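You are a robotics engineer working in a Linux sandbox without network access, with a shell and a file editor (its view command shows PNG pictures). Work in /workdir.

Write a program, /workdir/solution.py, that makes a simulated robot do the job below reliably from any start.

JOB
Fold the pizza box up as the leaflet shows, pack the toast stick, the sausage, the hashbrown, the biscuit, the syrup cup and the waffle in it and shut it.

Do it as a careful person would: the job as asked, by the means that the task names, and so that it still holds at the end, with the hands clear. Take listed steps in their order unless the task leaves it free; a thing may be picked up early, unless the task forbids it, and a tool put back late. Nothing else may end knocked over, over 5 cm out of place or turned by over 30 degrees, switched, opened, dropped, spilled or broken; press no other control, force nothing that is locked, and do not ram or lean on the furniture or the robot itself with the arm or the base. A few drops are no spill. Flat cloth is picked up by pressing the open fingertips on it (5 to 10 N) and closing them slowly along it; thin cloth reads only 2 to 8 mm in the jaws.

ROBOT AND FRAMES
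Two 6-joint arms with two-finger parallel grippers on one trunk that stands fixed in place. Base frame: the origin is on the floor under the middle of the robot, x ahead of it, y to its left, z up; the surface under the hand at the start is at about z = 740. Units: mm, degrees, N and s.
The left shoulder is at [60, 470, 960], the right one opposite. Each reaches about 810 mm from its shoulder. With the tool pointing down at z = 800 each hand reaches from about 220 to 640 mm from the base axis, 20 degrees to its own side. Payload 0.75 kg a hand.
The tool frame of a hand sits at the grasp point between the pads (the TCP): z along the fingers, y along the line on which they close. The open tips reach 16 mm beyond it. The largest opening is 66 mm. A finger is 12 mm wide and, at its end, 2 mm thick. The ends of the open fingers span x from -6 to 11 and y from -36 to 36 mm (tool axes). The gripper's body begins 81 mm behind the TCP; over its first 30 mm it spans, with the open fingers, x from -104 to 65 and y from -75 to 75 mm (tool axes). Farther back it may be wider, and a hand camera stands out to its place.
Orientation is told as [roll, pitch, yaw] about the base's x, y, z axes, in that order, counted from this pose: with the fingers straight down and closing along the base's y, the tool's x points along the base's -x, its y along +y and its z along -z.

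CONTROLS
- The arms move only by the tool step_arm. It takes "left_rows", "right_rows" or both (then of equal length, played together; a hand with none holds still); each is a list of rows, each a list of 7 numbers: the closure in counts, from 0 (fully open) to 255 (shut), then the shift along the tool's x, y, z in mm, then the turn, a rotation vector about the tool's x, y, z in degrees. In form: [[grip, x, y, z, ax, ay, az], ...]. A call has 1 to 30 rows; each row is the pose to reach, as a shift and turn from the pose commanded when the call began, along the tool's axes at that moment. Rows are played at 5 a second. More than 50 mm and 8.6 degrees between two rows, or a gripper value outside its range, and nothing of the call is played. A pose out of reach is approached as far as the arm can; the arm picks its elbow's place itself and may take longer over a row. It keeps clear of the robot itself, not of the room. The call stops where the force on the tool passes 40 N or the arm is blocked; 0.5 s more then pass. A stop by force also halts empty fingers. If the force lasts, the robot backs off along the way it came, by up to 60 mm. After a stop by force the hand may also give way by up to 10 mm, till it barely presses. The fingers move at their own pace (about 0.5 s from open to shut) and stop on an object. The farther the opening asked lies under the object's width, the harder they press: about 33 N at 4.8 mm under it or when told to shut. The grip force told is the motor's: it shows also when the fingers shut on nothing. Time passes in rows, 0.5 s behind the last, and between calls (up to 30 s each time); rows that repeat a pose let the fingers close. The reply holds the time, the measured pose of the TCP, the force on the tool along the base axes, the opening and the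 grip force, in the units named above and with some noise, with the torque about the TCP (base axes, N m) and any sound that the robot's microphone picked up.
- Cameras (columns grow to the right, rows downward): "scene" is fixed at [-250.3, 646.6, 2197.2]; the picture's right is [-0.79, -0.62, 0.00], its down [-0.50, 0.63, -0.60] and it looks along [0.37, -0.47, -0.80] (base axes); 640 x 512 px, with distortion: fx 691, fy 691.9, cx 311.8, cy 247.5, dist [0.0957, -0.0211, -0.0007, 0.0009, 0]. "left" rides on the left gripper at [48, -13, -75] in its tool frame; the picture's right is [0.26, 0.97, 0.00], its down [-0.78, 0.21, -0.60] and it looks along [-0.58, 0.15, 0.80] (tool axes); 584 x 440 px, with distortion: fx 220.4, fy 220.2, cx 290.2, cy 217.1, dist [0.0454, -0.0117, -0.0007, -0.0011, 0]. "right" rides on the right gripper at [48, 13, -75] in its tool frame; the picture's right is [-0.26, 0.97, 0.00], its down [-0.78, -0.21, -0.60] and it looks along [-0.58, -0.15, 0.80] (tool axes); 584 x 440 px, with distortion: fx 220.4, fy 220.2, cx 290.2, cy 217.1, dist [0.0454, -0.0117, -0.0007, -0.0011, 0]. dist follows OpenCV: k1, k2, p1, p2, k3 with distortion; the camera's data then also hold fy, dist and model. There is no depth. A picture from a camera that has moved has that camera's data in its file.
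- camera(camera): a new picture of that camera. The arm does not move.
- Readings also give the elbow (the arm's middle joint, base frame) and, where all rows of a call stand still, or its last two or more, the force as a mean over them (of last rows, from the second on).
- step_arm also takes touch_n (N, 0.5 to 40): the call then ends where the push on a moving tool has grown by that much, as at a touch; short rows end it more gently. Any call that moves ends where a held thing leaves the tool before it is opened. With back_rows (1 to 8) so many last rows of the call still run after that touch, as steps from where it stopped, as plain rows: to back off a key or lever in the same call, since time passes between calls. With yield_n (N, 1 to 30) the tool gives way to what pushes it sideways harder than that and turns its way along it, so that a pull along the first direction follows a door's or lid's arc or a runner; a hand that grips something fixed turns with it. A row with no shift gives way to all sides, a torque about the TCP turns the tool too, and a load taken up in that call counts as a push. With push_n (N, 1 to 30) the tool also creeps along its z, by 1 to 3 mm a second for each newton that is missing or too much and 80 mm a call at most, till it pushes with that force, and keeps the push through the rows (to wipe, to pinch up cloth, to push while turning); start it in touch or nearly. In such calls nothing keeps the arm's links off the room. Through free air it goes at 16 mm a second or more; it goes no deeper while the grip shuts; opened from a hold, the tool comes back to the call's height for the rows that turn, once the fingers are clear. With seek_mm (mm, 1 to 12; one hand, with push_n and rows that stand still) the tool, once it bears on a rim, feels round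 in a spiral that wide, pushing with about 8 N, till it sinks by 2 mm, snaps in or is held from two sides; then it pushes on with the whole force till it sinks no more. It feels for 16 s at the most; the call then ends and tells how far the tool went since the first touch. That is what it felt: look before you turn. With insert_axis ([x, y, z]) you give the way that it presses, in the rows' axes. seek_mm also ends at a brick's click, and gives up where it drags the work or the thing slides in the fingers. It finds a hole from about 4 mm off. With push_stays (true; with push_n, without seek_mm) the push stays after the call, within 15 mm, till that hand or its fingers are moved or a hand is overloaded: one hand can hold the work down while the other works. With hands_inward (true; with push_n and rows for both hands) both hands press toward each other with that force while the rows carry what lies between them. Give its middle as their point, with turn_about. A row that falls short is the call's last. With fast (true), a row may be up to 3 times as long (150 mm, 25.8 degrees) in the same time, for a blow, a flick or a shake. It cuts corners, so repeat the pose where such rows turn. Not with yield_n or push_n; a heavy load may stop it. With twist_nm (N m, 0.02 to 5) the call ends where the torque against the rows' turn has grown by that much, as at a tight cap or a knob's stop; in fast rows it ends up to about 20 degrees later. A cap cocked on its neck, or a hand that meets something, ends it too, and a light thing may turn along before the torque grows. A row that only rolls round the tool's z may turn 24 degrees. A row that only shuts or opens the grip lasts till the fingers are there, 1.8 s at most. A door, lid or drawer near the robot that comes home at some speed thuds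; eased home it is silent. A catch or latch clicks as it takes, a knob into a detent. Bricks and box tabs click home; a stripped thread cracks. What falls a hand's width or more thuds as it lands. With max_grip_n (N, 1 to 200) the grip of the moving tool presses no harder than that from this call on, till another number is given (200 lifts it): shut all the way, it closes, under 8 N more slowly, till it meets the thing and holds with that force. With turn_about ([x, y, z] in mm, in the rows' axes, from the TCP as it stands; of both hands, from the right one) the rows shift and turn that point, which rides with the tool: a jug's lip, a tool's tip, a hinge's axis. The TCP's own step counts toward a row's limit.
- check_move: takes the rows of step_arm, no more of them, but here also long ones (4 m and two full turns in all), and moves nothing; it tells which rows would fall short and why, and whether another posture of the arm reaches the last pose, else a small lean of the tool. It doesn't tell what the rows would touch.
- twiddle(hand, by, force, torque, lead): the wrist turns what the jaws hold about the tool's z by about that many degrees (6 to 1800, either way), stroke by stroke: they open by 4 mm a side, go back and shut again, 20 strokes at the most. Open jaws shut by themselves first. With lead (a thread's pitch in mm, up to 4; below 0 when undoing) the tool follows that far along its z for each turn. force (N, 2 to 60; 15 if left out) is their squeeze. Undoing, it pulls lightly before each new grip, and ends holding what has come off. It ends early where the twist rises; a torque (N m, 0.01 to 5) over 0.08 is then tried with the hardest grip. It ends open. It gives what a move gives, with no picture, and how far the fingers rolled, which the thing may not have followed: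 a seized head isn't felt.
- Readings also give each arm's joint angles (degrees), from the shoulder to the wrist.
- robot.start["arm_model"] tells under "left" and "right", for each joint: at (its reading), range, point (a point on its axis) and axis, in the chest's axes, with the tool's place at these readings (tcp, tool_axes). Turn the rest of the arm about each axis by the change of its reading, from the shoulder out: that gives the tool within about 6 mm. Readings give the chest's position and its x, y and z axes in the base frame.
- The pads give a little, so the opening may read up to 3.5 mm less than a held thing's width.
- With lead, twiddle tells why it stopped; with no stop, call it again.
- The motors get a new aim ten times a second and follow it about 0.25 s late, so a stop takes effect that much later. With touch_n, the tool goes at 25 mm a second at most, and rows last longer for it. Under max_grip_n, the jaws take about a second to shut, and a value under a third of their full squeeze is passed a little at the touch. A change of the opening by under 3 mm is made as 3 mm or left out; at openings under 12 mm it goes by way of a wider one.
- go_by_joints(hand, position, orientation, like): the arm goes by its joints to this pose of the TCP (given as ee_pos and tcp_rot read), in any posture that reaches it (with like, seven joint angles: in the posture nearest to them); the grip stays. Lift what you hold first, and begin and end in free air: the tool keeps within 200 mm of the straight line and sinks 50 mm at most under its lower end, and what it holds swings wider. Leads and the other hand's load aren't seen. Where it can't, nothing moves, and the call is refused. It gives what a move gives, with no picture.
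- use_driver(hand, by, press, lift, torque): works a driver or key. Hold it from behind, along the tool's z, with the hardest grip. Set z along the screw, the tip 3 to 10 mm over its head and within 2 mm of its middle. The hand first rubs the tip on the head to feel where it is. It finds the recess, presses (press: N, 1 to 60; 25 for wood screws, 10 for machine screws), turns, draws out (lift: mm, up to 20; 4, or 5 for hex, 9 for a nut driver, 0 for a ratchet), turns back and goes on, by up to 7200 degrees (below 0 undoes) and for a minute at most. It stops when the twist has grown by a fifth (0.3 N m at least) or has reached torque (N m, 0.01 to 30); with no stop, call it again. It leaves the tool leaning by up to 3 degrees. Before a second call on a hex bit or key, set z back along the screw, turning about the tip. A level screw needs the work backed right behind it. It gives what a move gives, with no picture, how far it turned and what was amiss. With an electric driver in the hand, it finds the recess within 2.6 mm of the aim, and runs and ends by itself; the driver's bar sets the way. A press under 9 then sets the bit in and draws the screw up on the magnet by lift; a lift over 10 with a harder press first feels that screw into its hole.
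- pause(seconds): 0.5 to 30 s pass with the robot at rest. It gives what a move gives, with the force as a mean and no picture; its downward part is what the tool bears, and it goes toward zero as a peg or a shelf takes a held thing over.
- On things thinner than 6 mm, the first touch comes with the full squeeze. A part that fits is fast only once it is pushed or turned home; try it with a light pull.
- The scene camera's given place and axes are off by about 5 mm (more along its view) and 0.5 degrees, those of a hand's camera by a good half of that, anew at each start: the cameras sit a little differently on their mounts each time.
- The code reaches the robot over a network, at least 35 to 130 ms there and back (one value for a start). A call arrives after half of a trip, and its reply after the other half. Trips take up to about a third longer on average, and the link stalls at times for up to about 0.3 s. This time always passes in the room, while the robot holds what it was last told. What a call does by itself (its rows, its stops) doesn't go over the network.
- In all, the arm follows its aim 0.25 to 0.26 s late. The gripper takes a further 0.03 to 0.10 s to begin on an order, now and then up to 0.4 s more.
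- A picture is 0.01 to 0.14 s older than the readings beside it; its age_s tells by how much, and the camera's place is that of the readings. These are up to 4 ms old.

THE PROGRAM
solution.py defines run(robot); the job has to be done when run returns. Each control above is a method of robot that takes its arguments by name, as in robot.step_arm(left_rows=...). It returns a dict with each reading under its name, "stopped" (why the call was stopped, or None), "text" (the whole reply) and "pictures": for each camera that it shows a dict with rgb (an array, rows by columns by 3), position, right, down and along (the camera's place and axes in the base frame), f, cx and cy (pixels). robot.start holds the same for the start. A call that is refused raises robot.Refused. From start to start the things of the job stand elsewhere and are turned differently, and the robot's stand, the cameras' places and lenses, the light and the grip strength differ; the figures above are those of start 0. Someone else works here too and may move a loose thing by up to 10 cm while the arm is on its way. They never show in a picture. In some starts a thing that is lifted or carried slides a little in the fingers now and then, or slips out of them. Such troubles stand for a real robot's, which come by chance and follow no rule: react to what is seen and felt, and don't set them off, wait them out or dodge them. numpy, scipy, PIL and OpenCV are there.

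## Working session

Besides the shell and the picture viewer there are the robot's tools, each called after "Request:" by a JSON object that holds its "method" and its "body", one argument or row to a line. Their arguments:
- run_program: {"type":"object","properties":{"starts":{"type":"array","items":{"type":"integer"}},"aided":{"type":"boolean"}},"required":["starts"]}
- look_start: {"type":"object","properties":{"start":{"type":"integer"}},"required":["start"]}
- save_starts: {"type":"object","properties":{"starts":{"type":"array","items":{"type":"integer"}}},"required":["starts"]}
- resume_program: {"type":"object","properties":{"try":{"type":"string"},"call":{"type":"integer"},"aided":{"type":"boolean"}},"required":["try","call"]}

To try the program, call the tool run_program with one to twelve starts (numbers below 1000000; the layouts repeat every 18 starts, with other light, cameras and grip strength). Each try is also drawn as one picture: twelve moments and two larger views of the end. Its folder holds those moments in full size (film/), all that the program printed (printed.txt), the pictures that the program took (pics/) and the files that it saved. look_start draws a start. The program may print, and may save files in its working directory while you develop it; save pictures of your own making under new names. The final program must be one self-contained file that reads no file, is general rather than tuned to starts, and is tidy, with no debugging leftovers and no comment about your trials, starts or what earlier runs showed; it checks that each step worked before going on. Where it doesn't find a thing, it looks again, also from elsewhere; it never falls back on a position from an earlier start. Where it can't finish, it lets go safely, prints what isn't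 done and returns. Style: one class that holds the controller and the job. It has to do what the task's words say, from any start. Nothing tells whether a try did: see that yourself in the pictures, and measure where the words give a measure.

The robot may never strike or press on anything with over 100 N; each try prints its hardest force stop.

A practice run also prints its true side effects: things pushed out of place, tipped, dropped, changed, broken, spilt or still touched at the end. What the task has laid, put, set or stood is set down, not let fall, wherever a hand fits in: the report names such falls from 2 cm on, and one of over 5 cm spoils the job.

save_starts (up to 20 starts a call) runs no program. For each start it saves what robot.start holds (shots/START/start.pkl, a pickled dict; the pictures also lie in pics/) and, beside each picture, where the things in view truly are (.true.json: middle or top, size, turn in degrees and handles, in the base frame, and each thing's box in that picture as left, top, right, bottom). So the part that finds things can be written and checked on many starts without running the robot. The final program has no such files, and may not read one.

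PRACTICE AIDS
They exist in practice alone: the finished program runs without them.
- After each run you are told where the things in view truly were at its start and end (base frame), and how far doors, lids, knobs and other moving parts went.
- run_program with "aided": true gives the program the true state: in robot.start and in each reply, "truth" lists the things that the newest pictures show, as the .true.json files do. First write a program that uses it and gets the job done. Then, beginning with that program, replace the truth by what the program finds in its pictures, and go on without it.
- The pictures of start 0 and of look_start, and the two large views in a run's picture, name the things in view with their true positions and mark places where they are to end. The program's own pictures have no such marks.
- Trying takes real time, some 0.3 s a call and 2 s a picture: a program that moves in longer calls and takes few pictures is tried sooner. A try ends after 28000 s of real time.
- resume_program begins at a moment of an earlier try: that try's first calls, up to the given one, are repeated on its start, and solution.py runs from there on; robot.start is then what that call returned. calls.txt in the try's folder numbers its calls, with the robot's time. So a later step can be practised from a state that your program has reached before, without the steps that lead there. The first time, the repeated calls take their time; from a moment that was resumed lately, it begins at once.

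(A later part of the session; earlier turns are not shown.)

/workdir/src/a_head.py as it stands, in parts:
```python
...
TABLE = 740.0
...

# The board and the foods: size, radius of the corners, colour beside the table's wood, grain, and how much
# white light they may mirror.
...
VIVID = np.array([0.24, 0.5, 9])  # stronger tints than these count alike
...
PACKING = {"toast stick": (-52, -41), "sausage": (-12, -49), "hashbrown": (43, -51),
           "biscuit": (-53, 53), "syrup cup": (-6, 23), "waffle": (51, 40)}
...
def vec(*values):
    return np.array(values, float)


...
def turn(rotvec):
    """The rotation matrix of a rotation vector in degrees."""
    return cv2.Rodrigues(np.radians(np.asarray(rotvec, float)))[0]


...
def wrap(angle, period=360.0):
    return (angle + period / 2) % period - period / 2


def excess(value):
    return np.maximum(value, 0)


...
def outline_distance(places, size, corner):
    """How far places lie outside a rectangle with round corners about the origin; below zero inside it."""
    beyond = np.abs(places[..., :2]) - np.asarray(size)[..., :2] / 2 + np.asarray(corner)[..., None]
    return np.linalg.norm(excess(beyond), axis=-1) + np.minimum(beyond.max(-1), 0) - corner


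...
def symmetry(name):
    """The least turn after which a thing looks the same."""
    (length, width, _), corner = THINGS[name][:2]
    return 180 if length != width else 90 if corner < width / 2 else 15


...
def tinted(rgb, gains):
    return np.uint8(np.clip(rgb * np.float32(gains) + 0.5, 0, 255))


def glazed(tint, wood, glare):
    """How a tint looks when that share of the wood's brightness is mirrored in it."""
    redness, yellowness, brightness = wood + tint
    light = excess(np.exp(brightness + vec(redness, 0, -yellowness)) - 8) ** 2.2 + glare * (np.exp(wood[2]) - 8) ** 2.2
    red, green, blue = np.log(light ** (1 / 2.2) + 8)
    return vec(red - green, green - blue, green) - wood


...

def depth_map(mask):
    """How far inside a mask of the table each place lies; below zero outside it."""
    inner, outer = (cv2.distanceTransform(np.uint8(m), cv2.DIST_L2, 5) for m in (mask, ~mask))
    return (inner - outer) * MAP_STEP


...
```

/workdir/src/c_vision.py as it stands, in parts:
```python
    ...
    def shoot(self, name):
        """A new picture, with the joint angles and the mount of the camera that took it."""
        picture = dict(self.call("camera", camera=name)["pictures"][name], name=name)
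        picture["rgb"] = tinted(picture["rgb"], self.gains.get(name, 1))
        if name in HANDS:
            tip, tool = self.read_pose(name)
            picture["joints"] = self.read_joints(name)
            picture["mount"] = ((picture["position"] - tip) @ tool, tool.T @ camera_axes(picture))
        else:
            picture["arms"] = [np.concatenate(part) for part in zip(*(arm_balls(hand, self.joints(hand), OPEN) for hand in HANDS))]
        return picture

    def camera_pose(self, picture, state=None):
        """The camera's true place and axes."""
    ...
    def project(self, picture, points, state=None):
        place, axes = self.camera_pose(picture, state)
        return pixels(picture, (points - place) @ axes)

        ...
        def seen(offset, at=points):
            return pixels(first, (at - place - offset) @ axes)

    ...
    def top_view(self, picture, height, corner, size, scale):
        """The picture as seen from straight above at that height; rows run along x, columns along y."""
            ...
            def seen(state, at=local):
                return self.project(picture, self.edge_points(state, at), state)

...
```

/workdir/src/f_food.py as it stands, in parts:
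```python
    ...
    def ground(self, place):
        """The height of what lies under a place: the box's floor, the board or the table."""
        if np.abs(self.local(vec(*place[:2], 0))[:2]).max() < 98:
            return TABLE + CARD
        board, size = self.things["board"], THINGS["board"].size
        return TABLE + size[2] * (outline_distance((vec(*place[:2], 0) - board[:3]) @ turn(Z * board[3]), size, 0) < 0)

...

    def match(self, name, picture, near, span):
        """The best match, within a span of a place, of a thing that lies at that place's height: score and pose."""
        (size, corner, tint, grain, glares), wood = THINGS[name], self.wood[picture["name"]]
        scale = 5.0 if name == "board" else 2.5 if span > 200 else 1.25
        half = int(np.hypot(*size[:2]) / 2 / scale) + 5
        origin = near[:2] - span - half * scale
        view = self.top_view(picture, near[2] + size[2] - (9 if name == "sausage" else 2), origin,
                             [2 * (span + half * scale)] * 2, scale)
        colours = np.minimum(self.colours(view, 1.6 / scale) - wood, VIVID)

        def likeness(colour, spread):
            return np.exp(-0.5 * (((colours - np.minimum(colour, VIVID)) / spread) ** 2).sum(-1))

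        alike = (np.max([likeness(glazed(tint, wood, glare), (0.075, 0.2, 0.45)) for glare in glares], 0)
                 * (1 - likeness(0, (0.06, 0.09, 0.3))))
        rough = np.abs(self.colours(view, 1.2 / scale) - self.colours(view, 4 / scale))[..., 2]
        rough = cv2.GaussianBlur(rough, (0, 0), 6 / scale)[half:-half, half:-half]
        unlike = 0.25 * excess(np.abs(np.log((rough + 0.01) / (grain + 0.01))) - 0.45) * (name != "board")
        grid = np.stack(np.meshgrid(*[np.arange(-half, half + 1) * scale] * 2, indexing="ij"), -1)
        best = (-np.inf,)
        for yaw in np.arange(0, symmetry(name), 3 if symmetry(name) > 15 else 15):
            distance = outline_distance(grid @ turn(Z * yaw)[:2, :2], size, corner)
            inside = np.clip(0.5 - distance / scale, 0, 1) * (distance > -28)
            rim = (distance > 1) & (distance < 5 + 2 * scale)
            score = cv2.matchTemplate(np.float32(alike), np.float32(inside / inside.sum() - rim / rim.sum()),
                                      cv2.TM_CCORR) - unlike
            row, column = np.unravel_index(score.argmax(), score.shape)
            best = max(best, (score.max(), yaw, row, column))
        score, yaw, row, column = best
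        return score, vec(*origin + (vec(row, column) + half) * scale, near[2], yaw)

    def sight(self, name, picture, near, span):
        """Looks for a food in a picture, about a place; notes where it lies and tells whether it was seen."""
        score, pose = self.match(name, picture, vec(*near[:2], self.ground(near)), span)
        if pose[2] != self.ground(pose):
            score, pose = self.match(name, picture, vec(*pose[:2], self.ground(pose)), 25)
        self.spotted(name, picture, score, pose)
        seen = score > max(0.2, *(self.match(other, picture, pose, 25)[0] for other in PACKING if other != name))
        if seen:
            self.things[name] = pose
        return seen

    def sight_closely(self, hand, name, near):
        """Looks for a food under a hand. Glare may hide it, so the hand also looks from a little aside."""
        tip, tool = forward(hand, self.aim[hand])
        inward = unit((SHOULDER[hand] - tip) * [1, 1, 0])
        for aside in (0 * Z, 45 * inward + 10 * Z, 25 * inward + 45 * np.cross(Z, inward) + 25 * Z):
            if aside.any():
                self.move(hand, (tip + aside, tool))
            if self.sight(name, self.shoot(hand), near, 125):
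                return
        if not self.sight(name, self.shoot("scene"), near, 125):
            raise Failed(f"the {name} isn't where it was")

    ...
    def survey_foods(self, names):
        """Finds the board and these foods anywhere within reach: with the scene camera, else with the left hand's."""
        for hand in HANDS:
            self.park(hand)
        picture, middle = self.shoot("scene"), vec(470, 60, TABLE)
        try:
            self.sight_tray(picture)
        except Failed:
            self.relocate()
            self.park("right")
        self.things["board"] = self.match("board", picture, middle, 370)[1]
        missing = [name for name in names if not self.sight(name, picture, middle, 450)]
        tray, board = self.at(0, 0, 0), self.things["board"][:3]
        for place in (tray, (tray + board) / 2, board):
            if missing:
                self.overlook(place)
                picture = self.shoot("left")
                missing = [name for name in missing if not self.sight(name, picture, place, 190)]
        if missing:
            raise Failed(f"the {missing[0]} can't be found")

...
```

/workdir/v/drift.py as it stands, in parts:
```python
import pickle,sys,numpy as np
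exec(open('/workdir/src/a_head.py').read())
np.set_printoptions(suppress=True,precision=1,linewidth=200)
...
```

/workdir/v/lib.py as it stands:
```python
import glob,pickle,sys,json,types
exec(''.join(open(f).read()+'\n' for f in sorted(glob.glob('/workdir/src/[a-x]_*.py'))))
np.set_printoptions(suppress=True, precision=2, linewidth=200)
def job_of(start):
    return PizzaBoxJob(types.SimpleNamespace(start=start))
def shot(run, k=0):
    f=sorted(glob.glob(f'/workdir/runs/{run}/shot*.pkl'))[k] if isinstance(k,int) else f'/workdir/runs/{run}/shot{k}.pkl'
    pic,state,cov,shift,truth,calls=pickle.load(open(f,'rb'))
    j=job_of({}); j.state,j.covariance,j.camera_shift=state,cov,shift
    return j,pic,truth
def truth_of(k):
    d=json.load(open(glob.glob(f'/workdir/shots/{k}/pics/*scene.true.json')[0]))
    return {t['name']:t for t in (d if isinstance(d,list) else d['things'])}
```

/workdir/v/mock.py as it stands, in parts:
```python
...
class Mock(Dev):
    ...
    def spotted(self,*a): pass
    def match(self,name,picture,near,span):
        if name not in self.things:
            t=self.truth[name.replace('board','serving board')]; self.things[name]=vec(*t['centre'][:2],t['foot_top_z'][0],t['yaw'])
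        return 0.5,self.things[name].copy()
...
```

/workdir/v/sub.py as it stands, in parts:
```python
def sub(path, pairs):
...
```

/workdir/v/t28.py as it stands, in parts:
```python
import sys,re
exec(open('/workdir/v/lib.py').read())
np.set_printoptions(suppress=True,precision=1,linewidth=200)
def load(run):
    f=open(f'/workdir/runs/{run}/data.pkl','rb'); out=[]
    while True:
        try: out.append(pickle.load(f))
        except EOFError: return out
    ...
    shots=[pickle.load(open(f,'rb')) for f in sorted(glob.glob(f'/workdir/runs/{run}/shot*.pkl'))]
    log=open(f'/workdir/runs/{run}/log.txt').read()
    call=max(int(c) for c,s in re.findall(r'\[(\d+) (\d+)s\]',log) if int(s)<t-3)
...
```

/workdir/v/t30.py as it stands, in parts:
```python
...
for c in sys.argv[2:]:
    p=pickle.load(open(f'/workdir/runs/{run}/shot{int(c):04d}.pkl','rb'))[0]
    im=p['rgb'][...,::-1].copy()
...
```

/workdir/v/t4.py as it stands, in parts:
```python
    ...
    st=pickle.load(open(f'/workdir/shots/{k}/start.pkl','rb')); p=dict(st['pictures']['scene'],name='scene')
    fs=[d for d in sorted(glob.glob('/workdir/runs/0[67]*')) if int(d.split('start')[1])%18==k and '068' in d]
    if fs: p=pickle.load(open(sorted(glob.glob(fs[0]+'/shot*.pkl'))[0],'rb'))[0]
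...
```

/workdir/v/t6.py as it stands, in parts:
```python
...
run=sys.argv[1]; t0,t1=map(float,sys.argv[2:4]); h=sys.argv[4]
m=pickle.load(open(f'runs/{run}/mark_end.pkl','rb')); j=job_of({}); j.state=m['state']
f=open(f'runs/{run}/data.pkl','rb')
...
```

View /workdir/v/a.png

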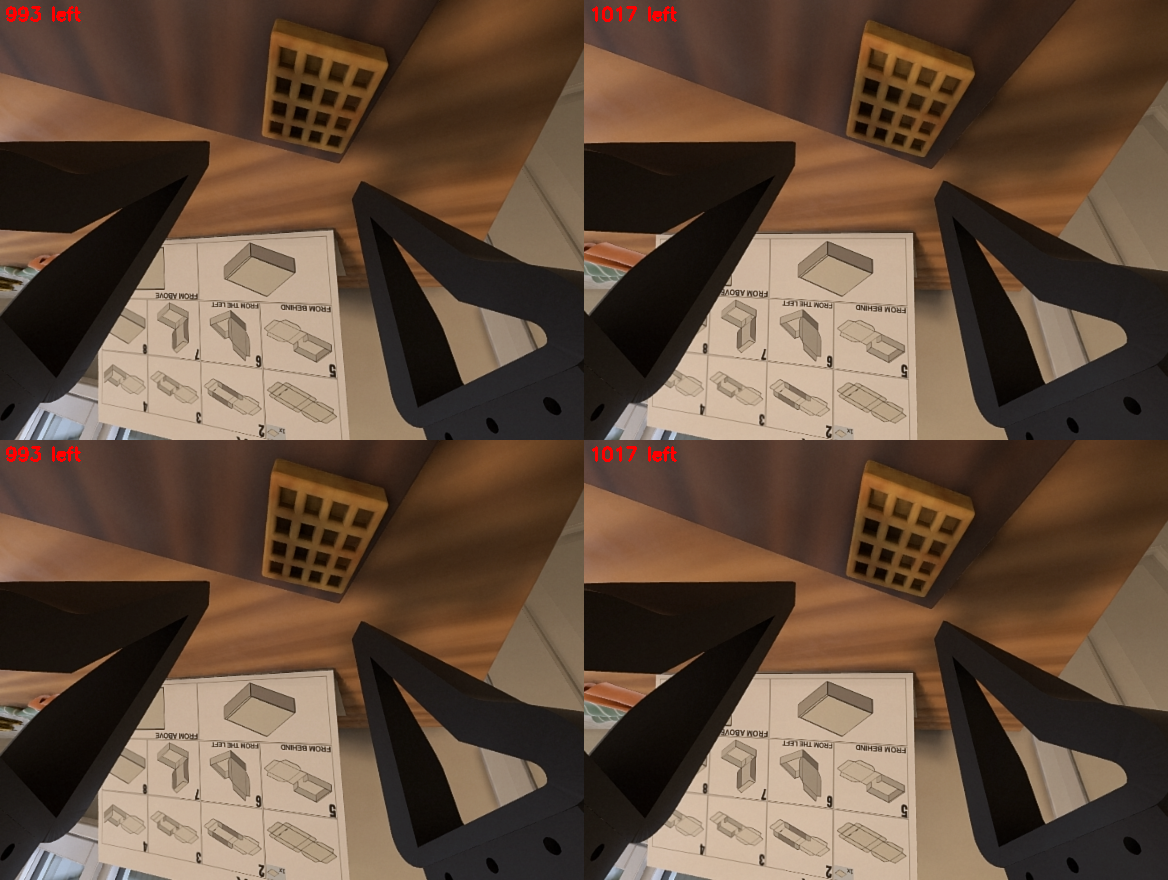

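```bash
cd /workdir; cp -r src src_old16; cat > v/t31.py <<'EOF'
# offline food matcher evaluation
import re,os
exec(open('/workdir/v/lib.py').read())
np.set_printoptions(suppress=True,precision=1,linewidth=200)
cams=sys.argv[1].split(','); only=sys.argv[2].split(',') if len(sys.argv)>2 else None
res={}
for run in sorted(glob.glob('/workdir/runs/0[67]*')):
    if not os.path.exists(run+'/mark_end.pkl') or not os.path.exists(run+'/log.txt'): continue
    log=open(run+'/log.txt').read()
    items=sorted(set(re.findall(r'\[(\d+) \d+s\] spot (.+?) (left|right|scene) ',log)))
    if not items: continue
    m=pickle.load(open(run+'/mark_end.pkl','rb')); seen=set()
    for c,name,cam in items:
        if cam not in cams or only and name not in only: continue
        f=f'{run}/shot{int(c):04d}.pkl'
        if not os.path.exists(f): continue
        pic,state,cov,shift,truth,calls=pickle.load(open(f,'rb'))
        t=truth.get(name)
        if not t or t['call']!=calls or t['tilt']>3 or pic['name']!=cam or cam not in m.get('wood',{}): continue
        key=(name,cam,tuple(np.round(vec(*t['centre'])/10)),tuple(np.round(vec(*pic['position'])/15)))
        if key in seen: continue
        seen.add(key)
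        j=job_of({}); j.state,j.covariance,j.camera_shift,j.wood=state,cov,shift,m['wood']
        near=vec(t['centre'][0]+9,t['centre'][1]-7,t['foot_top_z'][0])
        px=j.project(pic,near[None])[0]
        if not (0<px[0]<pic['rgb'].shape[1] and 0<px[1]<pic['rgb'].shape[0]): continue
        s,p=j.match(name,pic,near,125 if cam!='scene' else 210)
        res.setdefault((os.path.basename(run),cam),[]).append((name,c,s,p[:2]-t['centre'][:2],wrap(p[3]-t['yaw'],symmetry(name))))
by={}
for (run,cam),L in res.items():
    good=[e for _,_,s,e,_ in L if np.linalg.norm(e)<20]
    mid=np.median(good,0) if len(good)>=4 else None
    for name,c,s,e,a in L:
        if mid is not None: by.setdefault(name,[]).append((s,np.linalg.norm(e-mid),abs(a)*(symmetry(name)>15),f'{run}:{c}{cam[0]}'))
for name,L in by.items():
    s,e,a=np.array([l[:3] for l in L]).T
    print(f'{name:12} n={len(L)} score q10/50 {np.quantile(s,.1):.2f} {np.median(s):.2f} err q50/90 {np.median(e):.1f} {np.quantile(e,.9):.1f} yaw90 {np.quantile(a,.9):.0f} bad', [f'{l[3][1:].replace("_start","/")} {l[0]:.2f} {l[1]:.0f}' for l in L if l[1]>6 or l[0]<0.2][:9])
EOF
time python3 v/t31.py left,right
```

```text
toast stick  n=35 score q10/50 0.28 0.47 err q50/90 1.2 2.8 yaw90 2 bad ['78/238:872l 0.14 1', '78/247:957r 0.40 6']
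sausage      n=28 score q10/50 0.31 0.45 err q50/90 1.3 4.5 yaw90 3 bad ['77/231:775r 0.32 23', '78/248:836l 0.29 40']
hashbrown    n=24 score q10/50 0.41 0.58 err q50/90 1.8 3.9 yaw90 1 bad []
biscuit      n=26 score q10/50 0.28 0.56 err q50/90 2.6 4.6 yaw90 0 bad ['78/238:1094l 0.54 6', '78/238:1100l 0.58 6']
syrup cup    n=22 score q10/50 0.28 0.44 err q50/90 1.9 9.4 yaw90 0 bad ['72/12:913l 0.55 10', '78/238:1036l 0.15 136', '78/238:1038l 0.06 82']
waffle       n=28 score q10/50 0.25 0.42 err q50/90 1.5 9.2 yaw90 5 bad ['78/238:1086r 0.32 102', '78/238:1088r 0.22 105', '78/248:1004l 0.31 9', '78/248:1030l 0.37 9']
real	0m15.347s
user	0m14.817s
sys	0m0.486s
```

```bash
cd /workdir; cat > v/t30.py <<'EOF'
import sys,pickle,numpy as np,cv2
# usage: run:call ...  -> montage of shots
ims=[]
for a in sys.argv[1:]:
    run,c=a.split(':')
    p=pickle.load(open(f'/workdir/runs/{run}/shot{int(c):04d}.pkl','rb'))[0]
    im=p['rgb'][...,::-1].copy()
    if p['name']=='scene': im=cv2.resize(im[70:430,110:590],(584,440))
    cv2.putText(im,f"{a} {p['name']}",(5,20),0,0.6,(0,0,255),2); ims.append(cv2.resize(im,(438,330),interpolation=cv2.INTER_AREA))
while len(ims)%3: ims.append(ims[0]*0)
cv2.imwrite('/workdir/v/a.png',np.vstack([np.hstack(ims[i:i+3]) for i in range(0,len(ims),3)]))
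EOF
python3 v/t30.py 078_start238:872 077_start231:775 078_start248:836 078_start238:1036 078_start238:1086 072_start12:913
```

```text
(no output)
```

View /workdir/v/a.png

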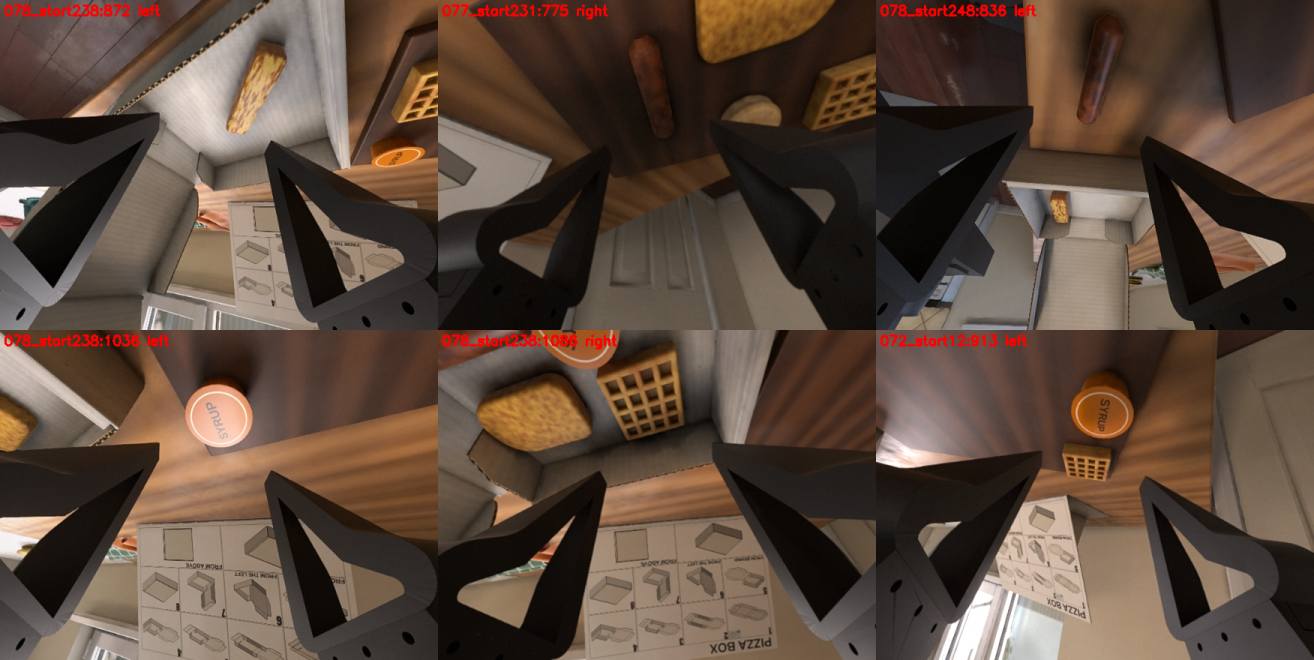

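```bash
cd /workdir; cat > /tmp/ed.py <<'EOF'
exec(open('/workdir/v/sub.py').read())
sub('f_food.py',[(("    def match(self, name, picture, near, span):","    def sight_closely(self"),'''    def match(self, name, picture, near, span):
        """The best match, within a span of a place, of a thing that lies at that place's height: score and pose.

        It goes by the thing's colour, by the edges along its outline with the sides that show, and by the waffle's pockets.
        """
        (size, corner, tint, grain, glares, side), wood = THINGS[name], self.wood[picture["name"]]
        scale = 5.0 if name == "board" else 2.5 if span > 30 else 1.25
        height, eye = near[2] + (size[2] + side) / 2, self.camera_pose(picture)[0]
        foot = (eye - near)[:2] * min(side / (eye[2] - height + side), 1.5 * side / np.linalg.norm((eye - near)[:2]))
        half = int((np.hypot(*size[:2]) / 2 + np.linalg.norm(foot)) / scale) + 6
        origin = near[:2] - span - half * scale
        view = self.top_view(picture, height, origin, [2 * (span + half * scale)] * 2, scale)
        colours = np.minimum(self.colours(view, 1.6 / scale) - wood, VIVID)

        def likeness(colour, spread):
            return np.exp(-0.5 * (((colours - np.minimum(colour, VIVID)) / spread) ** 2).sum(-1))

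        alike = (np.max([likeness(glazed(tint, wood, glare), (0.075, 0.2, 0.45)) for glare in glares], 0)
                 * (1 - likeness(0, (0.06, 0.09, 0.3))))
        relief = (self.colours(view, 1.2 / scale) - self.colours(view, 4 / scale))[..., 2]
        rough = cv2.GaussianBlur(np.abs(relief), (0, 0), 6 / scale)[half:-half, half:-half]
        unlike = 0.25 * excess(np.abs(np.log((rough + 0.01) / (grain + 0.01))) - 0.45) * (name != "board")
        scene = np.float32(np.dstack([alike, *edge_ways(self.colours(view, 1.2 / scale) / EDGE_STEP / max(scale / 2.5, 0.5)),
                                      np.tanh(relief / 0.15)]))
        grid = np.stack(np.meshgrid(*[np.arange(-half, half + 1) * scale] * 2, indexing="ij"), -1)
        best = (-np.inf,)
        for yaw in np.arange(0, symmetry(name), 3 if symmetry(name) > 15 else 15):
            axes = turn(Z * yaw)[:2, :2]
            distance = np.min([outline_distance((grid - foot * share) @ axes, size, corner) for share in (0, 0.5, 1)], 0)
            inside = np.clip(0.5 - distance / scale, 0, 1) * (distance > -28)
            rim, line = (distance > 1) & (distance < 5 + 2 * scale), np.exp(-(distance / scale) ** 2)
            pockets = (np.cos(2 * np.pi / POCKET * grid @ axes).sum(-1) * (outline_distance(grid @ axes, size, corner) < -2.5)
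                       * (name == "waffle"))
            model = np.dstack([inside / inside.sum() - rim / rim.sum(), *edge_ways(distance[..., None] * 9) * line / line.sum() * WE,
                               pockets / inside.sum() * WP])
            score = cv2.matchTemplate(scene, np.float32(model), cv2.TM_CCORR) - unlike
            row, column = np.unravel_index(score.argmax(), score.shape)
            best = max(best, (score.max(), yaw, row, column))
        score, yaw, row, column = best
        return score, vec(*origin + (vec(row, column) + half) * scale, near[2], yaw)

    def sight(self, name, picture, near, span):
        """Looks for a food in a picture, about a place; notes where it lies and tells whether it was seen."""
        score, pose = self.match(name, picture, vec(*near[:2], self.ground(near)), span)
        score, pose = self.match(name, picture, vec(*pose[:2], self.ground(pose)), 25)
        self.spotted(name, picture, score, pose)
        seen = score > max(0.2, *(self.match(other, picture, pose, 25)[0] for other in PACKING if other != name))
        if seen:
            self.things[name] = pose
        return seen

''')])
sub('a_head.py',[(("# The board and the foods:","VIVID ="),'''# The board and the foods: size, radius of the corners, colour beside the table's wood, grain, how much
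# white light they may mirror, and the height of their upright sides.
Thing = namedtuple("Thing", "size corner tint grain glares side")
THINGS = {
    "board": Thing((190, 300, 12), 0, (0.01, -0.15, -0.68), 0.03, (0, 0.12, 0.3), 12),
    "toast stick": Thing((99, 27, 20), 3, (-0.02, 0.3, 0.32), 0.09, (0,), 16),
    "sausage": Thing((85, 20, 20), 9, (0.23, -0.03, -0.5), 0.07, (0, 0.1), 4),
    "hashbrown": Thing((80, 48, 17), 14, (0.01, 0.33, 0.27), 0.04, (0,), 11),
    "biscuit": Thing((51, 51, 24), 25.5, (-0.12, -0.03, 0.46), 0.03, (0,), 16),
    "syrup cup": Thing((46, 46, 22), 23, (0.25, 1.0, 0.0), 0.06, (0, 0.2, 0.6), 20),
    "waffle": Thing((55, 55, 17), 2, (0.03, 0.25, 0.0), 0.14, (0,), 15),
}
POCKET = 12.7  # the pitch of the waffle's pockets
EDGE_STEP = np.array([0.04, 0.07, 0.14])  # changes of redness, yellowness and brightness that make an edge
WE, WP = 0.5, 0.6
'''),
('def depth_map(mask):','''def edge_ways(image):
    """At each pixel, the cosine and sine of twice the direction of its edge, weighted by how clear that is."""
    a, b = np.gradient(image, axis=(0, 1))
    return np.array([(a * a - b * b).sum(-1), 2 * (a * b).sum(-1)]) / ((a * a + b * b).sum(-1) + 1)


def depth_map(mask):''')])
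EOF
python3 /tmp/ed.py; cat v/sub.py; python3 - <<'EOF'
import re
s=open('/workdir/v/t31.py').read()
s=s.replace("s,p=j.match(name,pic,near,125 if cam!='scene' else 210)","s,p=j.match(name,pic,near,125 if cam!='scene' else 210); p[2]=near[2]; s,p=j.match(name,pic,p[:3],25)")
s=s.replace("cams=sys.argv[1]","exec(os.environ.get('P',''))\ncams=sys.argv[1]")
open('/workdir/v/t31.py','w').write(s)
EOF
time python3 v/t31.py left,right; python3 v/t31.py scene
```

```text
def sub(path, pairs):
    path='/workdir/src/'+path
    s=open(path).read()
    for a,b in pairs:
        if isinstance(a,tuple):
            i=s.index(a[0]); k=s.index(a[1],i) if a[1] else len(s); s=s[:i]+b+s[k:]
        else:
            assert s.count(a)==1,(path,a,s.count(a)); s=s.replace(a,b)
    open(path,'w').write(s)
toast stick  n=33 score q10/50 0.59 0.80 err q50/90 2.3 5.3 yaw90 2 bad ['72/12:702l 0.84 6', '77/231:767r 0.53 15', '78/247:936r 0.69 16']
sausage      n=26 score q10/50 0.70 0.86 err q50/90 1.2 2.8 yaw90 2 bad []
hashbrown    n=24 score q10/50 0.77 0.93 err q50/90 2.5 6.6 yaw90 4 bad ['72/12:958l 0.83 8', '72/12:984l 0.82 8', '78/238:955l 0.96 7', '78/238:977l 0.93 6']
biscuit      n=26 score q10/50 0.61 0.81 err q50/90 2.2 4.1 yaw90 0 bad ['78/238:1094l 0.62 7', '78/238:1100l 0.66 7']
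syrup cup    n=22 score q10/50 0.45 0.74 err q50/90 2.7 10.0 yaw90 0 bad ['72/12:913l 0.79 10', '78/238:1036l 0.26 9', '78/238:1038l 0.18 17', '78/238:1040l 0.44 12', '78/239:909l 0.61 9', '78/248:953l 0.75 6']
waffle       n=28 score q10/50 0.85 1.00 err q50/90 1.2 2.8 yaw90 2 bad []
biscuit      n=15 score q10/50 0.87 1.07 err q50/90 1.2 2.7 yaw90 0 bad []
hashbrown    n=15 score q10/50 0.95 1.12 err q50/90 1.2 2.5 yaw90 1 bad []
sausage      n=16 score q10/50 0.75 0.89 err q50/90 1.2 2.1 yaw90 1 bad []
syrup cup    n=11 score q10/50 0.86 0.95 err q50/90 3.5 4.5 yaw90 0 bad []
toast stick  n=16 score q10/50 0.76 0.91 err q50/90 1.5 3.7 yaw90 2 bad ['78/238:873s 0.36 156']
waffle       n=20 score q10/50 0.99 1.10 err q50/90 1.2 2.5 yaw90 1 bad []
real	1m15.928s
user	1m15.990s
sys	0m0.111s
```

```bash
cd /workdir; cat > /tmp/ed.py <<'EOF'
exec(open('/workdir/v/sub.py').read())
sub('f_food.py',[(("            axes = turn(Z * yaw)[:2, :2]\n            distance = np.min(","            score = cv2.matchTemplate(scene"),'''            axes = turn(Z * yaw)[:2, :2]
            top, *lower = [outline_distance((grid - foot * share) @ axes, size, corner) for share in (0, 0.5, 1)]
            whole = np.min([top, *lower], 0)
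            inside = np.clip(0.5 - top / scale, 0, 1) * (top > -28)
            rim, line = (whole > 1) & (whole < 5 + 2 * scale), np.exp(-(top / scale) ** 2)
            pockets = np.cos(2 * np.pi / POCKET * grid @ axes).sum(-1) * (top < -2.5) * (name == "waffle")
            line2 = np.exp(-(whole / scale) ** 2)
            model = np.dstack([inside / inside.sum() - rim / rim.sum(), *(edge_ways(top[..., None] * 9) * line / line.sum() * WT + edge_ways(whole[..., None] * 9) * line2 / line2.sum() * (1 - WT)) * WE,
                               pockets / inside.sum() * WP])
'''),("near[2] + (size[2] + side) / 2,","near[2] + size[2] - DROP[name],"),("foot = (eye - near)[:2] * min(","foot = FS * (eye - near)[:2] * min(")])
sub('a_head.py',[("WE, WP = 0.5, 0.6","WE, WP, WT, FS = 0.5, 0.6, 0.5, 1.0\nDROP = {'board': 0, 'toast stick': 2, 'sausage': 8, 'hashbrown': 2, 'biscuit': 2, 'syrup cup': 1, 'waffle': 1}")])
EOF
python3 /tmp/ed.py; python3 - <<'EOF'
s=open('/workdir/v/t31.py').read()
s=s.replace("s,p=j.match(name,pic,near,125 if cam!='scene' else 210); p[2]=near[2]; s,p=j.match(name,pic,p[:3],25)","s,p=(0,near.copy()) if os.environ.get('Q') else j.match(name,pic,near,125 if cam!='scene' else 210); p[2]=near[2]; s,p=j.match(name,pic,p[:3],25)")
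s=s.replace("for l in L if l[1]>6 or l[0]<0.2][:9])","for l in L if l[1]>6 or l[0]<0.2][:0 if os.environ.get('Q') else 9], (e>6).sum())")
open('/workdir/v/t31.py','w').write(s)
EOF
for P in "WT=1" "WT=0.5" ; do (Q=1 P="$P" python3 v/t31.py left,right > "/tmp/o_$P.txt" ) & done; wait;  for P in "WT=1;FS=0.5" "WT=1;FS=0.01" ; do (Q=1 P="$P" python3 v/t31.py left,right > "/tmp/o_$P.txt" ) & done; wait; tail -n 6 /tmp/o_WT*.txt | cut -c1-90
```

```text
==> /tmp/o_WT=0.5.txt <==
toast stick  n=35 score q10/50 0.63 0.83 err q50/90 1.2 2.5 yaw90 2 bad [] 0
sausage      n=28 score q10/50 0.71 0.88 err q50/90 1.1 2.8 yaw90 1 bad [] 0
hashbrown    n=24 score q10/50 0.79 0.97 err q50/90 1.6 4.8 yaw90 3 bad [] 1
biscuit      n=26 score q10/50 0.63 0.83 err q50/90 2.4 4.2 yaw90 0 bad [] 2
syrup cup    n=22 score q10/50 0.60 0.85 err q50/90 1.4 3.1 yaw90 0 bad [] 1
waffle       n=28 score q10/50 0.93 1.12 err q50/90 1.2 2.6 yaw90 2 bad [] 1

==> /tmp/o_WT=1.txt <==
toast stick  n=35 score q10/50 0.66 0.86 err q50/90 1.2 2.6 yaw90 1 bad [] 1
sausage      n=28 score q10/50 0.71 0.88 err q50/90 1.1 2.8 yaw90 1 bad [] 0
hashbrown    n=24 score q10/50 0.82 0.99 err q50/90 1.2 5.1 yaw90 3 bad [] 2
biscuit      n=26 score q10/50 0.65 0.86 err q50/90 2.5 4.2 yaw90 0 bad [] 2
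syrup cup    n=22 score q10/50 0.70 0.92 err q50/90 1.2 2.8 yaw90 0 bad [] 1
waffle       n=28 score q10/50 0.96 1.15 err q50/90 1.2 2.8 yaw90 2 bad [] 1

==> /tmp/o_WT=1;FS=0.01.txt <==
toast stick  n=35 score q10/50 0.66 0.86 err q50/90 1.2 2.6 yaw90 1 bad [] 1
sausage      n=28 score q10/50 0.71 0.88 err q50/90 1.1 2.8 yaw90 1 bad [] 0
hashbrown    n=24 score q10/50 0.82 0.99 err q50/90 1.2 5.1 yaw90 3 bad [] 2
biscuit      n=26 score q10/50 0.65 0.86 err q50/90 2.5 4.0 yaw90 0 bad [] 2
syrup cup    n=22 score q10/50 0.68 0.91 err q50/90 1.2 2.8 yaw90 0 bad [] 1
waffle       n=28 score q10/50 0.96 1.13 err q50/90 1.2 2.8 yaw90 2 bad [] 1

==> /tmp/o_WT=1;FS=0.5.txt <==
toast stick  n=35 score q10/50 0.66 0.86 err q50/90 1.2 2.6 yaw90 1 bad [] 1
sausage      n=28 score q10/50 0.71 0.88 err q50/90 1.1 2.8 yaw90 1 bad [] 0
hashbrown    n=24 score q10/50 0.82 0.99 err q50/90 1.2 5.1 yaw90 3 bad [] 2
biscuit      n=26 score q10/50 0.65 0.86 err q50/90 2.5 4.2 yaw90 0 bad [] 2
syrup cup    n=22 score q10/50 0.70 0.92 err q50/90 1.2 2.8 yaw90 0 bad [] 1
waffle       n=28 score q10/50 0.96 1.15 err q50/90 1.2 2.8 yaw90 2 bad [] 1
```

```bash
cd /workdir; cat > /tmp/ed.py <<'EOF'
exec(open('/workdir/v/sub.py').read())
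sub('f_food.py',[(("        It goes by the thing's colour","    def sight(self"),'''        It goes by the thing's colour and grain, by the edge of its top and by the waffle's pockets.
        """
        (size, corner, tint, grain, glares, brim), wood = THINGS[name], self.wood[picture["name"]]
        scale = 5.0 if name == "board" else 2.5 if span > 30 else 1.25
        half = int(np.hypot(*size[:2]) / 2 / scale) + 5
        origin = near[:2] - span - half * scale
        view = self.top_view(picture, near[2] + brim, origin, [2 * (span + half * scale)] * 2, scale)
        sharp = self.colours(view, 1.2 / scale)
        colours = np.minimum(self.colours(view, 1.6 / scale) - wood, VIVID)

        def likeness(colour, spread):
            return np.exp(-0.5 * (((colours - np.minimum(colour, VIVID)) / spread) ** 2).sum(-1))

        alike = (np.max([likeness(glazed(tint, wood, glare), (0.075, 0.2, 0.45)) for glare in glares], 0)
                 * (1 - likeness(0, (0.06, 0.09, 0.3))))
        relief = (sharp - self.colours(view, 4 / scale))[..., 2]
        rough = cv2.GaussianBlur(np.abs(relief), (0, 0), 6 / scale)[half:-half, half:-half]
        unlike = 0.25 * excess(np.abs(np.log((rough + 0.01) / (grain + 0.01))) - 0.45) * (name != "board")
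        features = np.float32(np.dstack([alike, *edge_ways(sharp / EDGE_STEP / scale), np.tanh(relief / 0.15)]))
        grid = np.stack(np.meshgrid(*[np.arange(-half, half + 1) * scale] * 2, indexing="ij"), -1)
        best = (-np.inf,)
        for yaw in np.arange(0, symmetry(name), 3 if symmetry(name) > 15 else 15):
            places = grid @ turn(Z * yaw)[:2, :2]
            distance = outline_distance(places, size, corner)
            inside = np.clip(0.5 - distance / scale, 0, 1) * (distance > -28)
            rim, line = (distance > 1) & (distance < 5 + 2 * scale), np.exp(-(distance / scale) ** 2)
            pockets = np.cos(2 * np.pi / POCKET * places).sum(-1) * (distance < -2.5) * (name == "waffle")
            model = np.dstack([inside / inside.sum() - rim / rim.sum(), *0.5 * edge_ways(9 * distance[..., None]) * line / line.sum(),
                               0.6 * pockets / inside.sum()])
            score = cv2.matchTemplate(features, np.float32(model), cv2.TM_CCORR) - unlike
            row, column = np.unravel_index(score.argmax(), score.shape)
            best = max(best, (score.max(), yaw, row, column))
        score, yaw, row, column = best
        return score, vec(*origin + (vec(row, column) + half) * scale, near[2], yaw)

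''')])
sub('a_head.py',[("and the height of their upright sides.","and the height of their top's edge."),("grain glares side","grain glares brim"),
("0.09, (0,), 16)","0.09, (0,), 18)"),("(0, 0.1), 4)","(0, 0.1), 12)"),("0.04, (0,), 11)","0.04, (0,), 13)"),("0.03, (0,), 16)","0.03, (0,), 21)"),("(0, 0.2, 0.6), 20)","(0, 0.2, 0.6), 21)"),("0.14, (0,), 15)","0.14, (0,), 16)"),
(("EDGE_STEP = ","VIVID ="),"EDGE_STEP = np.array([0.016, 0.028, 0.056])  # changes of redness, yellowness and brightness per mm that make an edge\n")])
EOF
python3 /tmp/ed.py; (python3 v/t31.py left,right > /tmp/o1.txt &  python3 v/t31.py scene > /tmp/o2.txt; wait); cat /tmp/o1.txt /tmp/o2.txt
cat > v/t32.py <<'EOF'
# board matcher + false positives
import re,os
exec(open('/workdir/v/lib.py').read())
np.set_printoptions(suppress=True,precision=0,linewidth=200)
exec(os.environ.get('P',''))
out=[]
for run in sorted(glob.glob('/workdir/runs/07[5-9]*')):
    if not os.path.exists(run+'/mark_end.pkl'): continue
    m=pickle.load(open(run+'/mark_end.pkl','rb'))
    if 'scene' not in m['wood']: continue
    fs=sorted(glob.glob(run+'/shot*.pkl')); S=[]
    for f in fs[2:3]+fs[::-1]:
        s=pickle.load(open(f,'rb'))
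        if s[0]['name']=='scene': S.append(s)
        if len(S)==2: break
    for k,(pic,state,cov,shift,truth,calls) in enumerate(S):
        j=job_of({}); j.state,j.covariance,j.camera_shift,j.wood=state,cov,shift,m['wood']
        if calls<10: pic['rgb']=tinted(pic['rgb'],m['gains']['scene']); j.state=m['state']
        t=[v for n,v in truth.items() if 'board' in n][0]
        s,p=j.match('board',pic,vec(470,60,TABLE),370)
        e=np.linalg.norm(p[:2]-t['centre'][:2])
        out.append(f"{run[-12:].replace('_start','/')}:{calls} {s:.2f} {e:.0f}"+' BAD'*int(e>18))
print(' | '.join(out))
EOF
python3 v/t32.py
```

```text
toast stick  n=35 score q10/50 0.66 0.86 err q50/90 1.2 2.6 yaw90 1 bad ['78/247:957r 0.73 11'] 1
sausage      n=28 score q10/50 0.71 0.88 err q50/90 1.2 2.8 yaw90 1 bad [] 0
hashbrown    n=24 score q10/50 0.82 1.00 err q50/90 1.5 4.0 yaw90 2 bad [] 0
biscuit      n=26 score q10/50 0.65 0.87 err q50/90 2.1 4.1 yaw90 0 bad ['78/238:1094l 0.65 7'] 1
syrup cup    n=22 score q10/50 0.68 0.90 err q50/90 1.2 2.8 yaw90 0 bad ['72/12:913l 1.03 9'] 1
waffle       n=28 score q10/50 0.96 1.13 err q50/90 1.2 2.8 yaw90 2 bad ['72/12:938l 1.04 6'] 1
biscuit      n=15 score q10/50 0.87 1.09 err q50/90 2.5 3.1 yaw90 0 bad [] 0
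hashbrown    n=15 score q10/50 0.96 1.12 err q50/90 1.2 2.5 yaw90 1 bad [] 0
sausage      n=16 score q10/50 0.74 0.88 err q50/90 1.2 1.8 yaw90 1 bad [] 0
syrup cup    n=11 score q10/50 0.86 0.92 err q50/90 1.2 2.8 yaw90 0 bad [] 0
toast stick  n=16 score q10/50 0.78 0.96 err q50/90 1.2 3.5 yaw90 2 bad ['78/238:873s 0.37 155'] 1
waffle       n=20 score q10/50 0.95 1.02 err q50/90 1.2 2.5 yaw90 1 bad ['78/248:1002s 0.98 12'] 1Traceback (most recent call last):
  File "/workdir/v/t32.py", line 9, in <module>
    m=pickle.load(open(run+'/mark_end.pkl','rb'))
EOFError: Ran out of input
```

```bash
cd /workdir; sed -i "s/if not os.path.exists(run+'\/mark_end.pkl'): continue/if not os.path.exists(run+'\/mark_end.pkl') or os.path.getsize(run+'\/mark_end.pkl')==0: continue/" v/t32.py; python3 v/t32.py
```

```text
Traceback (most recent call last):
  File "/workdir/v/t32.py", line 9, in <module>
    m=pickle.load(open(run+'/mark_end.pkl','rb'))
EOFError: Ran out of input
```

```bash
cd /workdir; ls -la runs/07[5-9]*/mark_end.pkl | awk '$5<1500000{print $5,$9}' | head -5; ls -la runs/078_start234/ | grep -v -E 'shot|ov_' | head -30; python3 - <<'EOF'
s=open('/workdir/v/t32.py').read()
s=s.replace("    m=pickle.load(open(run+'/mark_end.pkl','rb'))\n","    try: m=pickle.load(open(run+'/mark_end.pkl','rb'))\n    except Exception as e: print(run,e); continue\n")
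s=s.replace("        s=pickle.load(open(f,'rb'))\n","        try: s=pickle.load(open(f,'rb'))\n        except Exception: continue\n")
open('/workdir/v/t32.py','w').write(s)
EOF
python3 v/t32.py; df -h /workdir | tail -1; du -sh runs
```

```text
600440 runs/075_start214/mark_end.pkl
603473 runs/076_start198/mark_end.pkl
603537 runs/076_start199/mark_end.pkl
603476 runs/076_start200/mark_end.pkl
603610 runs/076_start202/mark_end.pkl
total 416576
drwxr-xr-x   4 agent agent   20480 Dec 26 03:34 .
drwxr-xr-x 157 agent agent    4096 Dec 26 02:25 ..
-rw-r--r--   1 agent agent   34006 Jan  1  1970 calls.txt
-rw-r--r--   1 agent agent 3071369 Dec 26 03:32 data.pkl
drwxr-xr-x   2 agent agent    4096 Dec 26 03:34 film
-rw-r--r--   1 agent agent 1273678 Jan  1  1970 film.png
-rw-r--r--   1 agent agent   65992 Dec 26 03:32 log.txt
-rw-r--r--   1 agent agent  604158 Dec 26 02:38 mark_clamped.pkl
-rw-r--r--   1 agent agent  604560 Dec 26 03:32 mark_end.pkl
-rw-r--r--   1 agent agent  606401 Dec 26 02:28 mark_far.pkl
-rw-r--r--   1 agent agent  606438 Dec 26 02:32 mark_far_back_ear.pkl
-rw-r--r--   1 agent agent  606430 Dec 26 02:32 mark_far_front_ear.pkl
-rw-r--r--   1 agent agent  606460 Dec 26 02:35 mark_inner.pkl
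-rw-r--r--   1 agent agent  606436 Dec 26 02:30 mark_near.pkl
-rw-r--r--   1 agent agent  606459 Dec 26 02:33 mark_near_back_ear.pkl
-rw-r--r--   1 agent agent  606413 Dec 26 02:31 mark_near_front_ear.pkl
-rw-r--r--   1 agent agent  606816 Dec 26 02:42 mark_near_wing.pkl
-rw-r--r--   1 agent agent  604262 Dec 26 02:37 mark_ready.pkl
-rw-r--r--   1 agent agent  605074 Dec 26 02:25 mark_stage1.pkl
-rw-r--r--   1 agent agent  606187 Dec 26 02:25 mark_stage2.pkl
-rw-r--r--   1 agent agent  606436 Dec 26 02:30 mark_stage3.pkl
-rw-r--r--   1 agent agent  606459 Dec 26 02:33 mark_stage4.pkl
-rw-r--r--   1 agent agent  606480 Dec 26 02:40 mark_stage5.pkl
drwxr-xr-x   2 agent agent   20480 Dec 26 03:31 pics
-rw-r--r--   1 agent agent     164 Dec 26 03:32 printed.txt
-rw-r--r--   1 agent agent  122608 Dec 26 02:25 solution.py
/workdir/runs/075_start214 Ran out of input
/dev/vda        252G   11G   71G  14% /
9.1G	runsTraceback (most recent call last):
  File "/workdir/v/t32.py", line 21, in <module>
    t=[v for n,v in truth.items() if 'board' in n][0]
      ~~~~~~~~~~~~~~~~~~~~~~~~~~~~~~~~~~~~~~~~~~~~^^^
IndexError: list index out of range
```

```bash
cd /workdir; sed -i "s/        t=\[v for n,v in truth.items() if 'board' in n\]\[0\]/        t=[v for n,v in truth.items() if 'board' in n]\n        if not t: continue\n        t=t[0]/" v/t32.py; python3 v/t32.py
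```

```text
/workdir/runs/075_start214 Ran out of input
076/198:4 0.61 4 | 076/199:4 0.64 12 | 076/200:4 0.50 1 | 076/203:4 0.66 9 | 076/204:4 0.60 6 | 076/205:195 0.62 11 | 076/205:139 0.61 11 | 076/206:4 0.68 12 | 076/207:4 0.59 4 | 076/209:4 0.65 9 | 076/211:785 0.64 9 | 076/211:781 0.64 9 | 076/214:4 0.49 7 | 077/217:4 0.62 10 | 077/219:4 0.57 8 | 077/220:489 0.42 12 | 077/220:485 0.41 12 | 077/224:491 0.42 476 BAD | 077/224:487 0.42 476 BAD | 077/225:4 0.60 12 | 077/226:4 0.62 7 | 077/227:4 0.62 7 | 077/228:4 0.42 8 | 077/229:4 0.61 9 | 077/230:4 0.43 4 | 077/231:994 0.65 4 | 077/231:925 0.58 4 | 077/233:4 0.48 13 | 078/234:7 0.62 5 | 078/234:7 0.62 5 | 078/235:7 0.63 10 | 078/235:7 0.63 10 | 078/236:7 0.67 1 | 078/236:7 0.67 1 | 078/238:7 0.61 4 | 078/238:1169 0.72 4 | 078/239:7 0.60 9 | 078/239:972 0.68 7 | 078/240:7 0.62 7 | 078/240:7 0.62 7 | 078/242:7 0.66 7 | 078/242:7 0.66 7 | 078/243:7 0.38 567 BAD | 078/243:816 0.39 560 BAD | 078/245:7 0.53 8 | 078/245:759 0.40 7 | 078/247:7 0.53 9 | 078/247:1262 0.70 9 | 078/248:7 0.60 7 | 078/248:1093 0.76 7 | 078/249:7 0.59 11 | 078/249:7 0.59 11
```

```bash
cd /workdir; cat > /tmp/ed.py <<'EOF'
exec(open('/workdir/v/sub.py').read())
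sub('f_food.py',[('''        self.things["board"] = self.match("board", picture, middle, 370)[1]
''','''        if "board" not in self.things:
            self.things["board"] = np.median([self.match(name, picture, middle + Z * THINGS["board"].size[2], 450)[1]
                                              for name in PACKING], 0)
        self.things["board"] = self.match("board", picture, vec(*self.things["board"][:2], TABLE), 100)[1]
''')])
s=open('/workdir/v/t32.py').read()
s=s.replace("s,p=j.match('board',pic,vec(470,60,TABLE),370)","""if k==0: mid=np.median([j.match(n,pic,vec(470,60,TABLE+12),450)[1] for n in PACKING],0)
        s,p=j.match('board',pic,vec(*mid[:2],TABLE),100); mid=p""").replace("07[5-9]*","07[7-9]*")
open('/workdir/v/t32.py','w').write(s)
s=open('/workdir/v/t31.py').read()
s+='''
for name,L in by.items(): print(name,'lowest',[f'{l[0]:.2f}' for l in sorted(L)[:5]], 'false', [f'{x:.2f}' for x in sorted(FP.get(name,[]))[-5:]])
'''
s=s.replace("res={}","res={}; FP={}").replace("        res.setdefault(","""        for other in PACKING:
            if other in truth and np.linalg.norm(vec(*truth[other]['centre'][:2])-near[:2])>230 and (len(seen)+len(other))%3==0 and os.environ.get('F'):
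                s2,p2=j.match(other,pic,near,125); s2,p2=j.match(other,pic,p2[:3],25)
                if s2>0.3 and s2>max(j.match(o,pic,p2,25)[0] for o in PACKING if o!=other): FP.setdefault(other,[]).append(s2)
        res.setdefault(""")
open('/workdir/v/t31.py','w').write(s)
EOF
python3 /tmp/ed.py; (python3 v/t32.py > /tmp/o1.txt & F=1 python3 v/t31.py left,right | tail -6 > /tmp/o2.txt; wait); cat /tmp/o1.txt /tmp/o2.txt
```

```text
077/217:4 0.64 11 | 077/219:4 0.57 6 | 077/220:489 0.41 11 | 077/220:485 0.40 11 | 077/224:491 0.25 9 | 077/224:487 0.26 9 | 077/225:4 0.62 9 | 077/226:4 0.65 5 | 077/227:4 0.64 7 | 077/228:4 0.42 6 | 077/229:4 0.61 9 | 077/230:4 0.42 6 | 077/231:994 0.64 2 | 077/231:925 0.57 2 | 077/233:4 0.48 9 | 078/234:7 0.62 3 | 078/234:7 0.62 3 | 078/235:7 0.63 9 | 078/235:7 0.63 9 | 078/236:7 0.66 4 | 078/236:7 0.66 4 | 078/238:7 0.61 4 | 078/238:1169 0.72 4 | 078/239:7 0.60 8 | 078/239:972 0.66 6 | 078/240:7 0.62 6 | 078/240:7 0.62 6 | 078/242:7 0.65 5 | 078/242:7 0.65 5 | 078/243:7 0.37 5 | 078/243:816 0.31 71 BAD | 078/245:7 0.52 7 | 078/245:759 0.40 6 | 078/247:7 0.54 6 | 078/247:1262 0.71 6 | 078/248:7 0.60 6 | 078/248:1093 0.77 6 | 078/249:7 0.60 9 | 078/249:7 0.60 9
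toast stick lowest ['0.53', '0.56', '0.62', '0.63', '0.69'] false ['0.45']
sausage lowest ['0.68', '0.70', '0.70', '0.71', '0.72'] false ['0.36', '0.39', '0.40', '0.40', '0.40']
hashbrown lowest ['0.65', '0.80', '0.80', '0.86', '0.89'] false ['0.30']
biscuit lowest ['0.60', '0.63', '0.64', '0.65', '0.69'] false ['0.30', '0.34', '0.42']
syrup cup lowest ['0.28', '0.32', '0.67', '0.76', '0.79'] false []
waffle lowest ['0.91', '0.93', '0.95', '0.96', '0.96'] false ['0.52']
```

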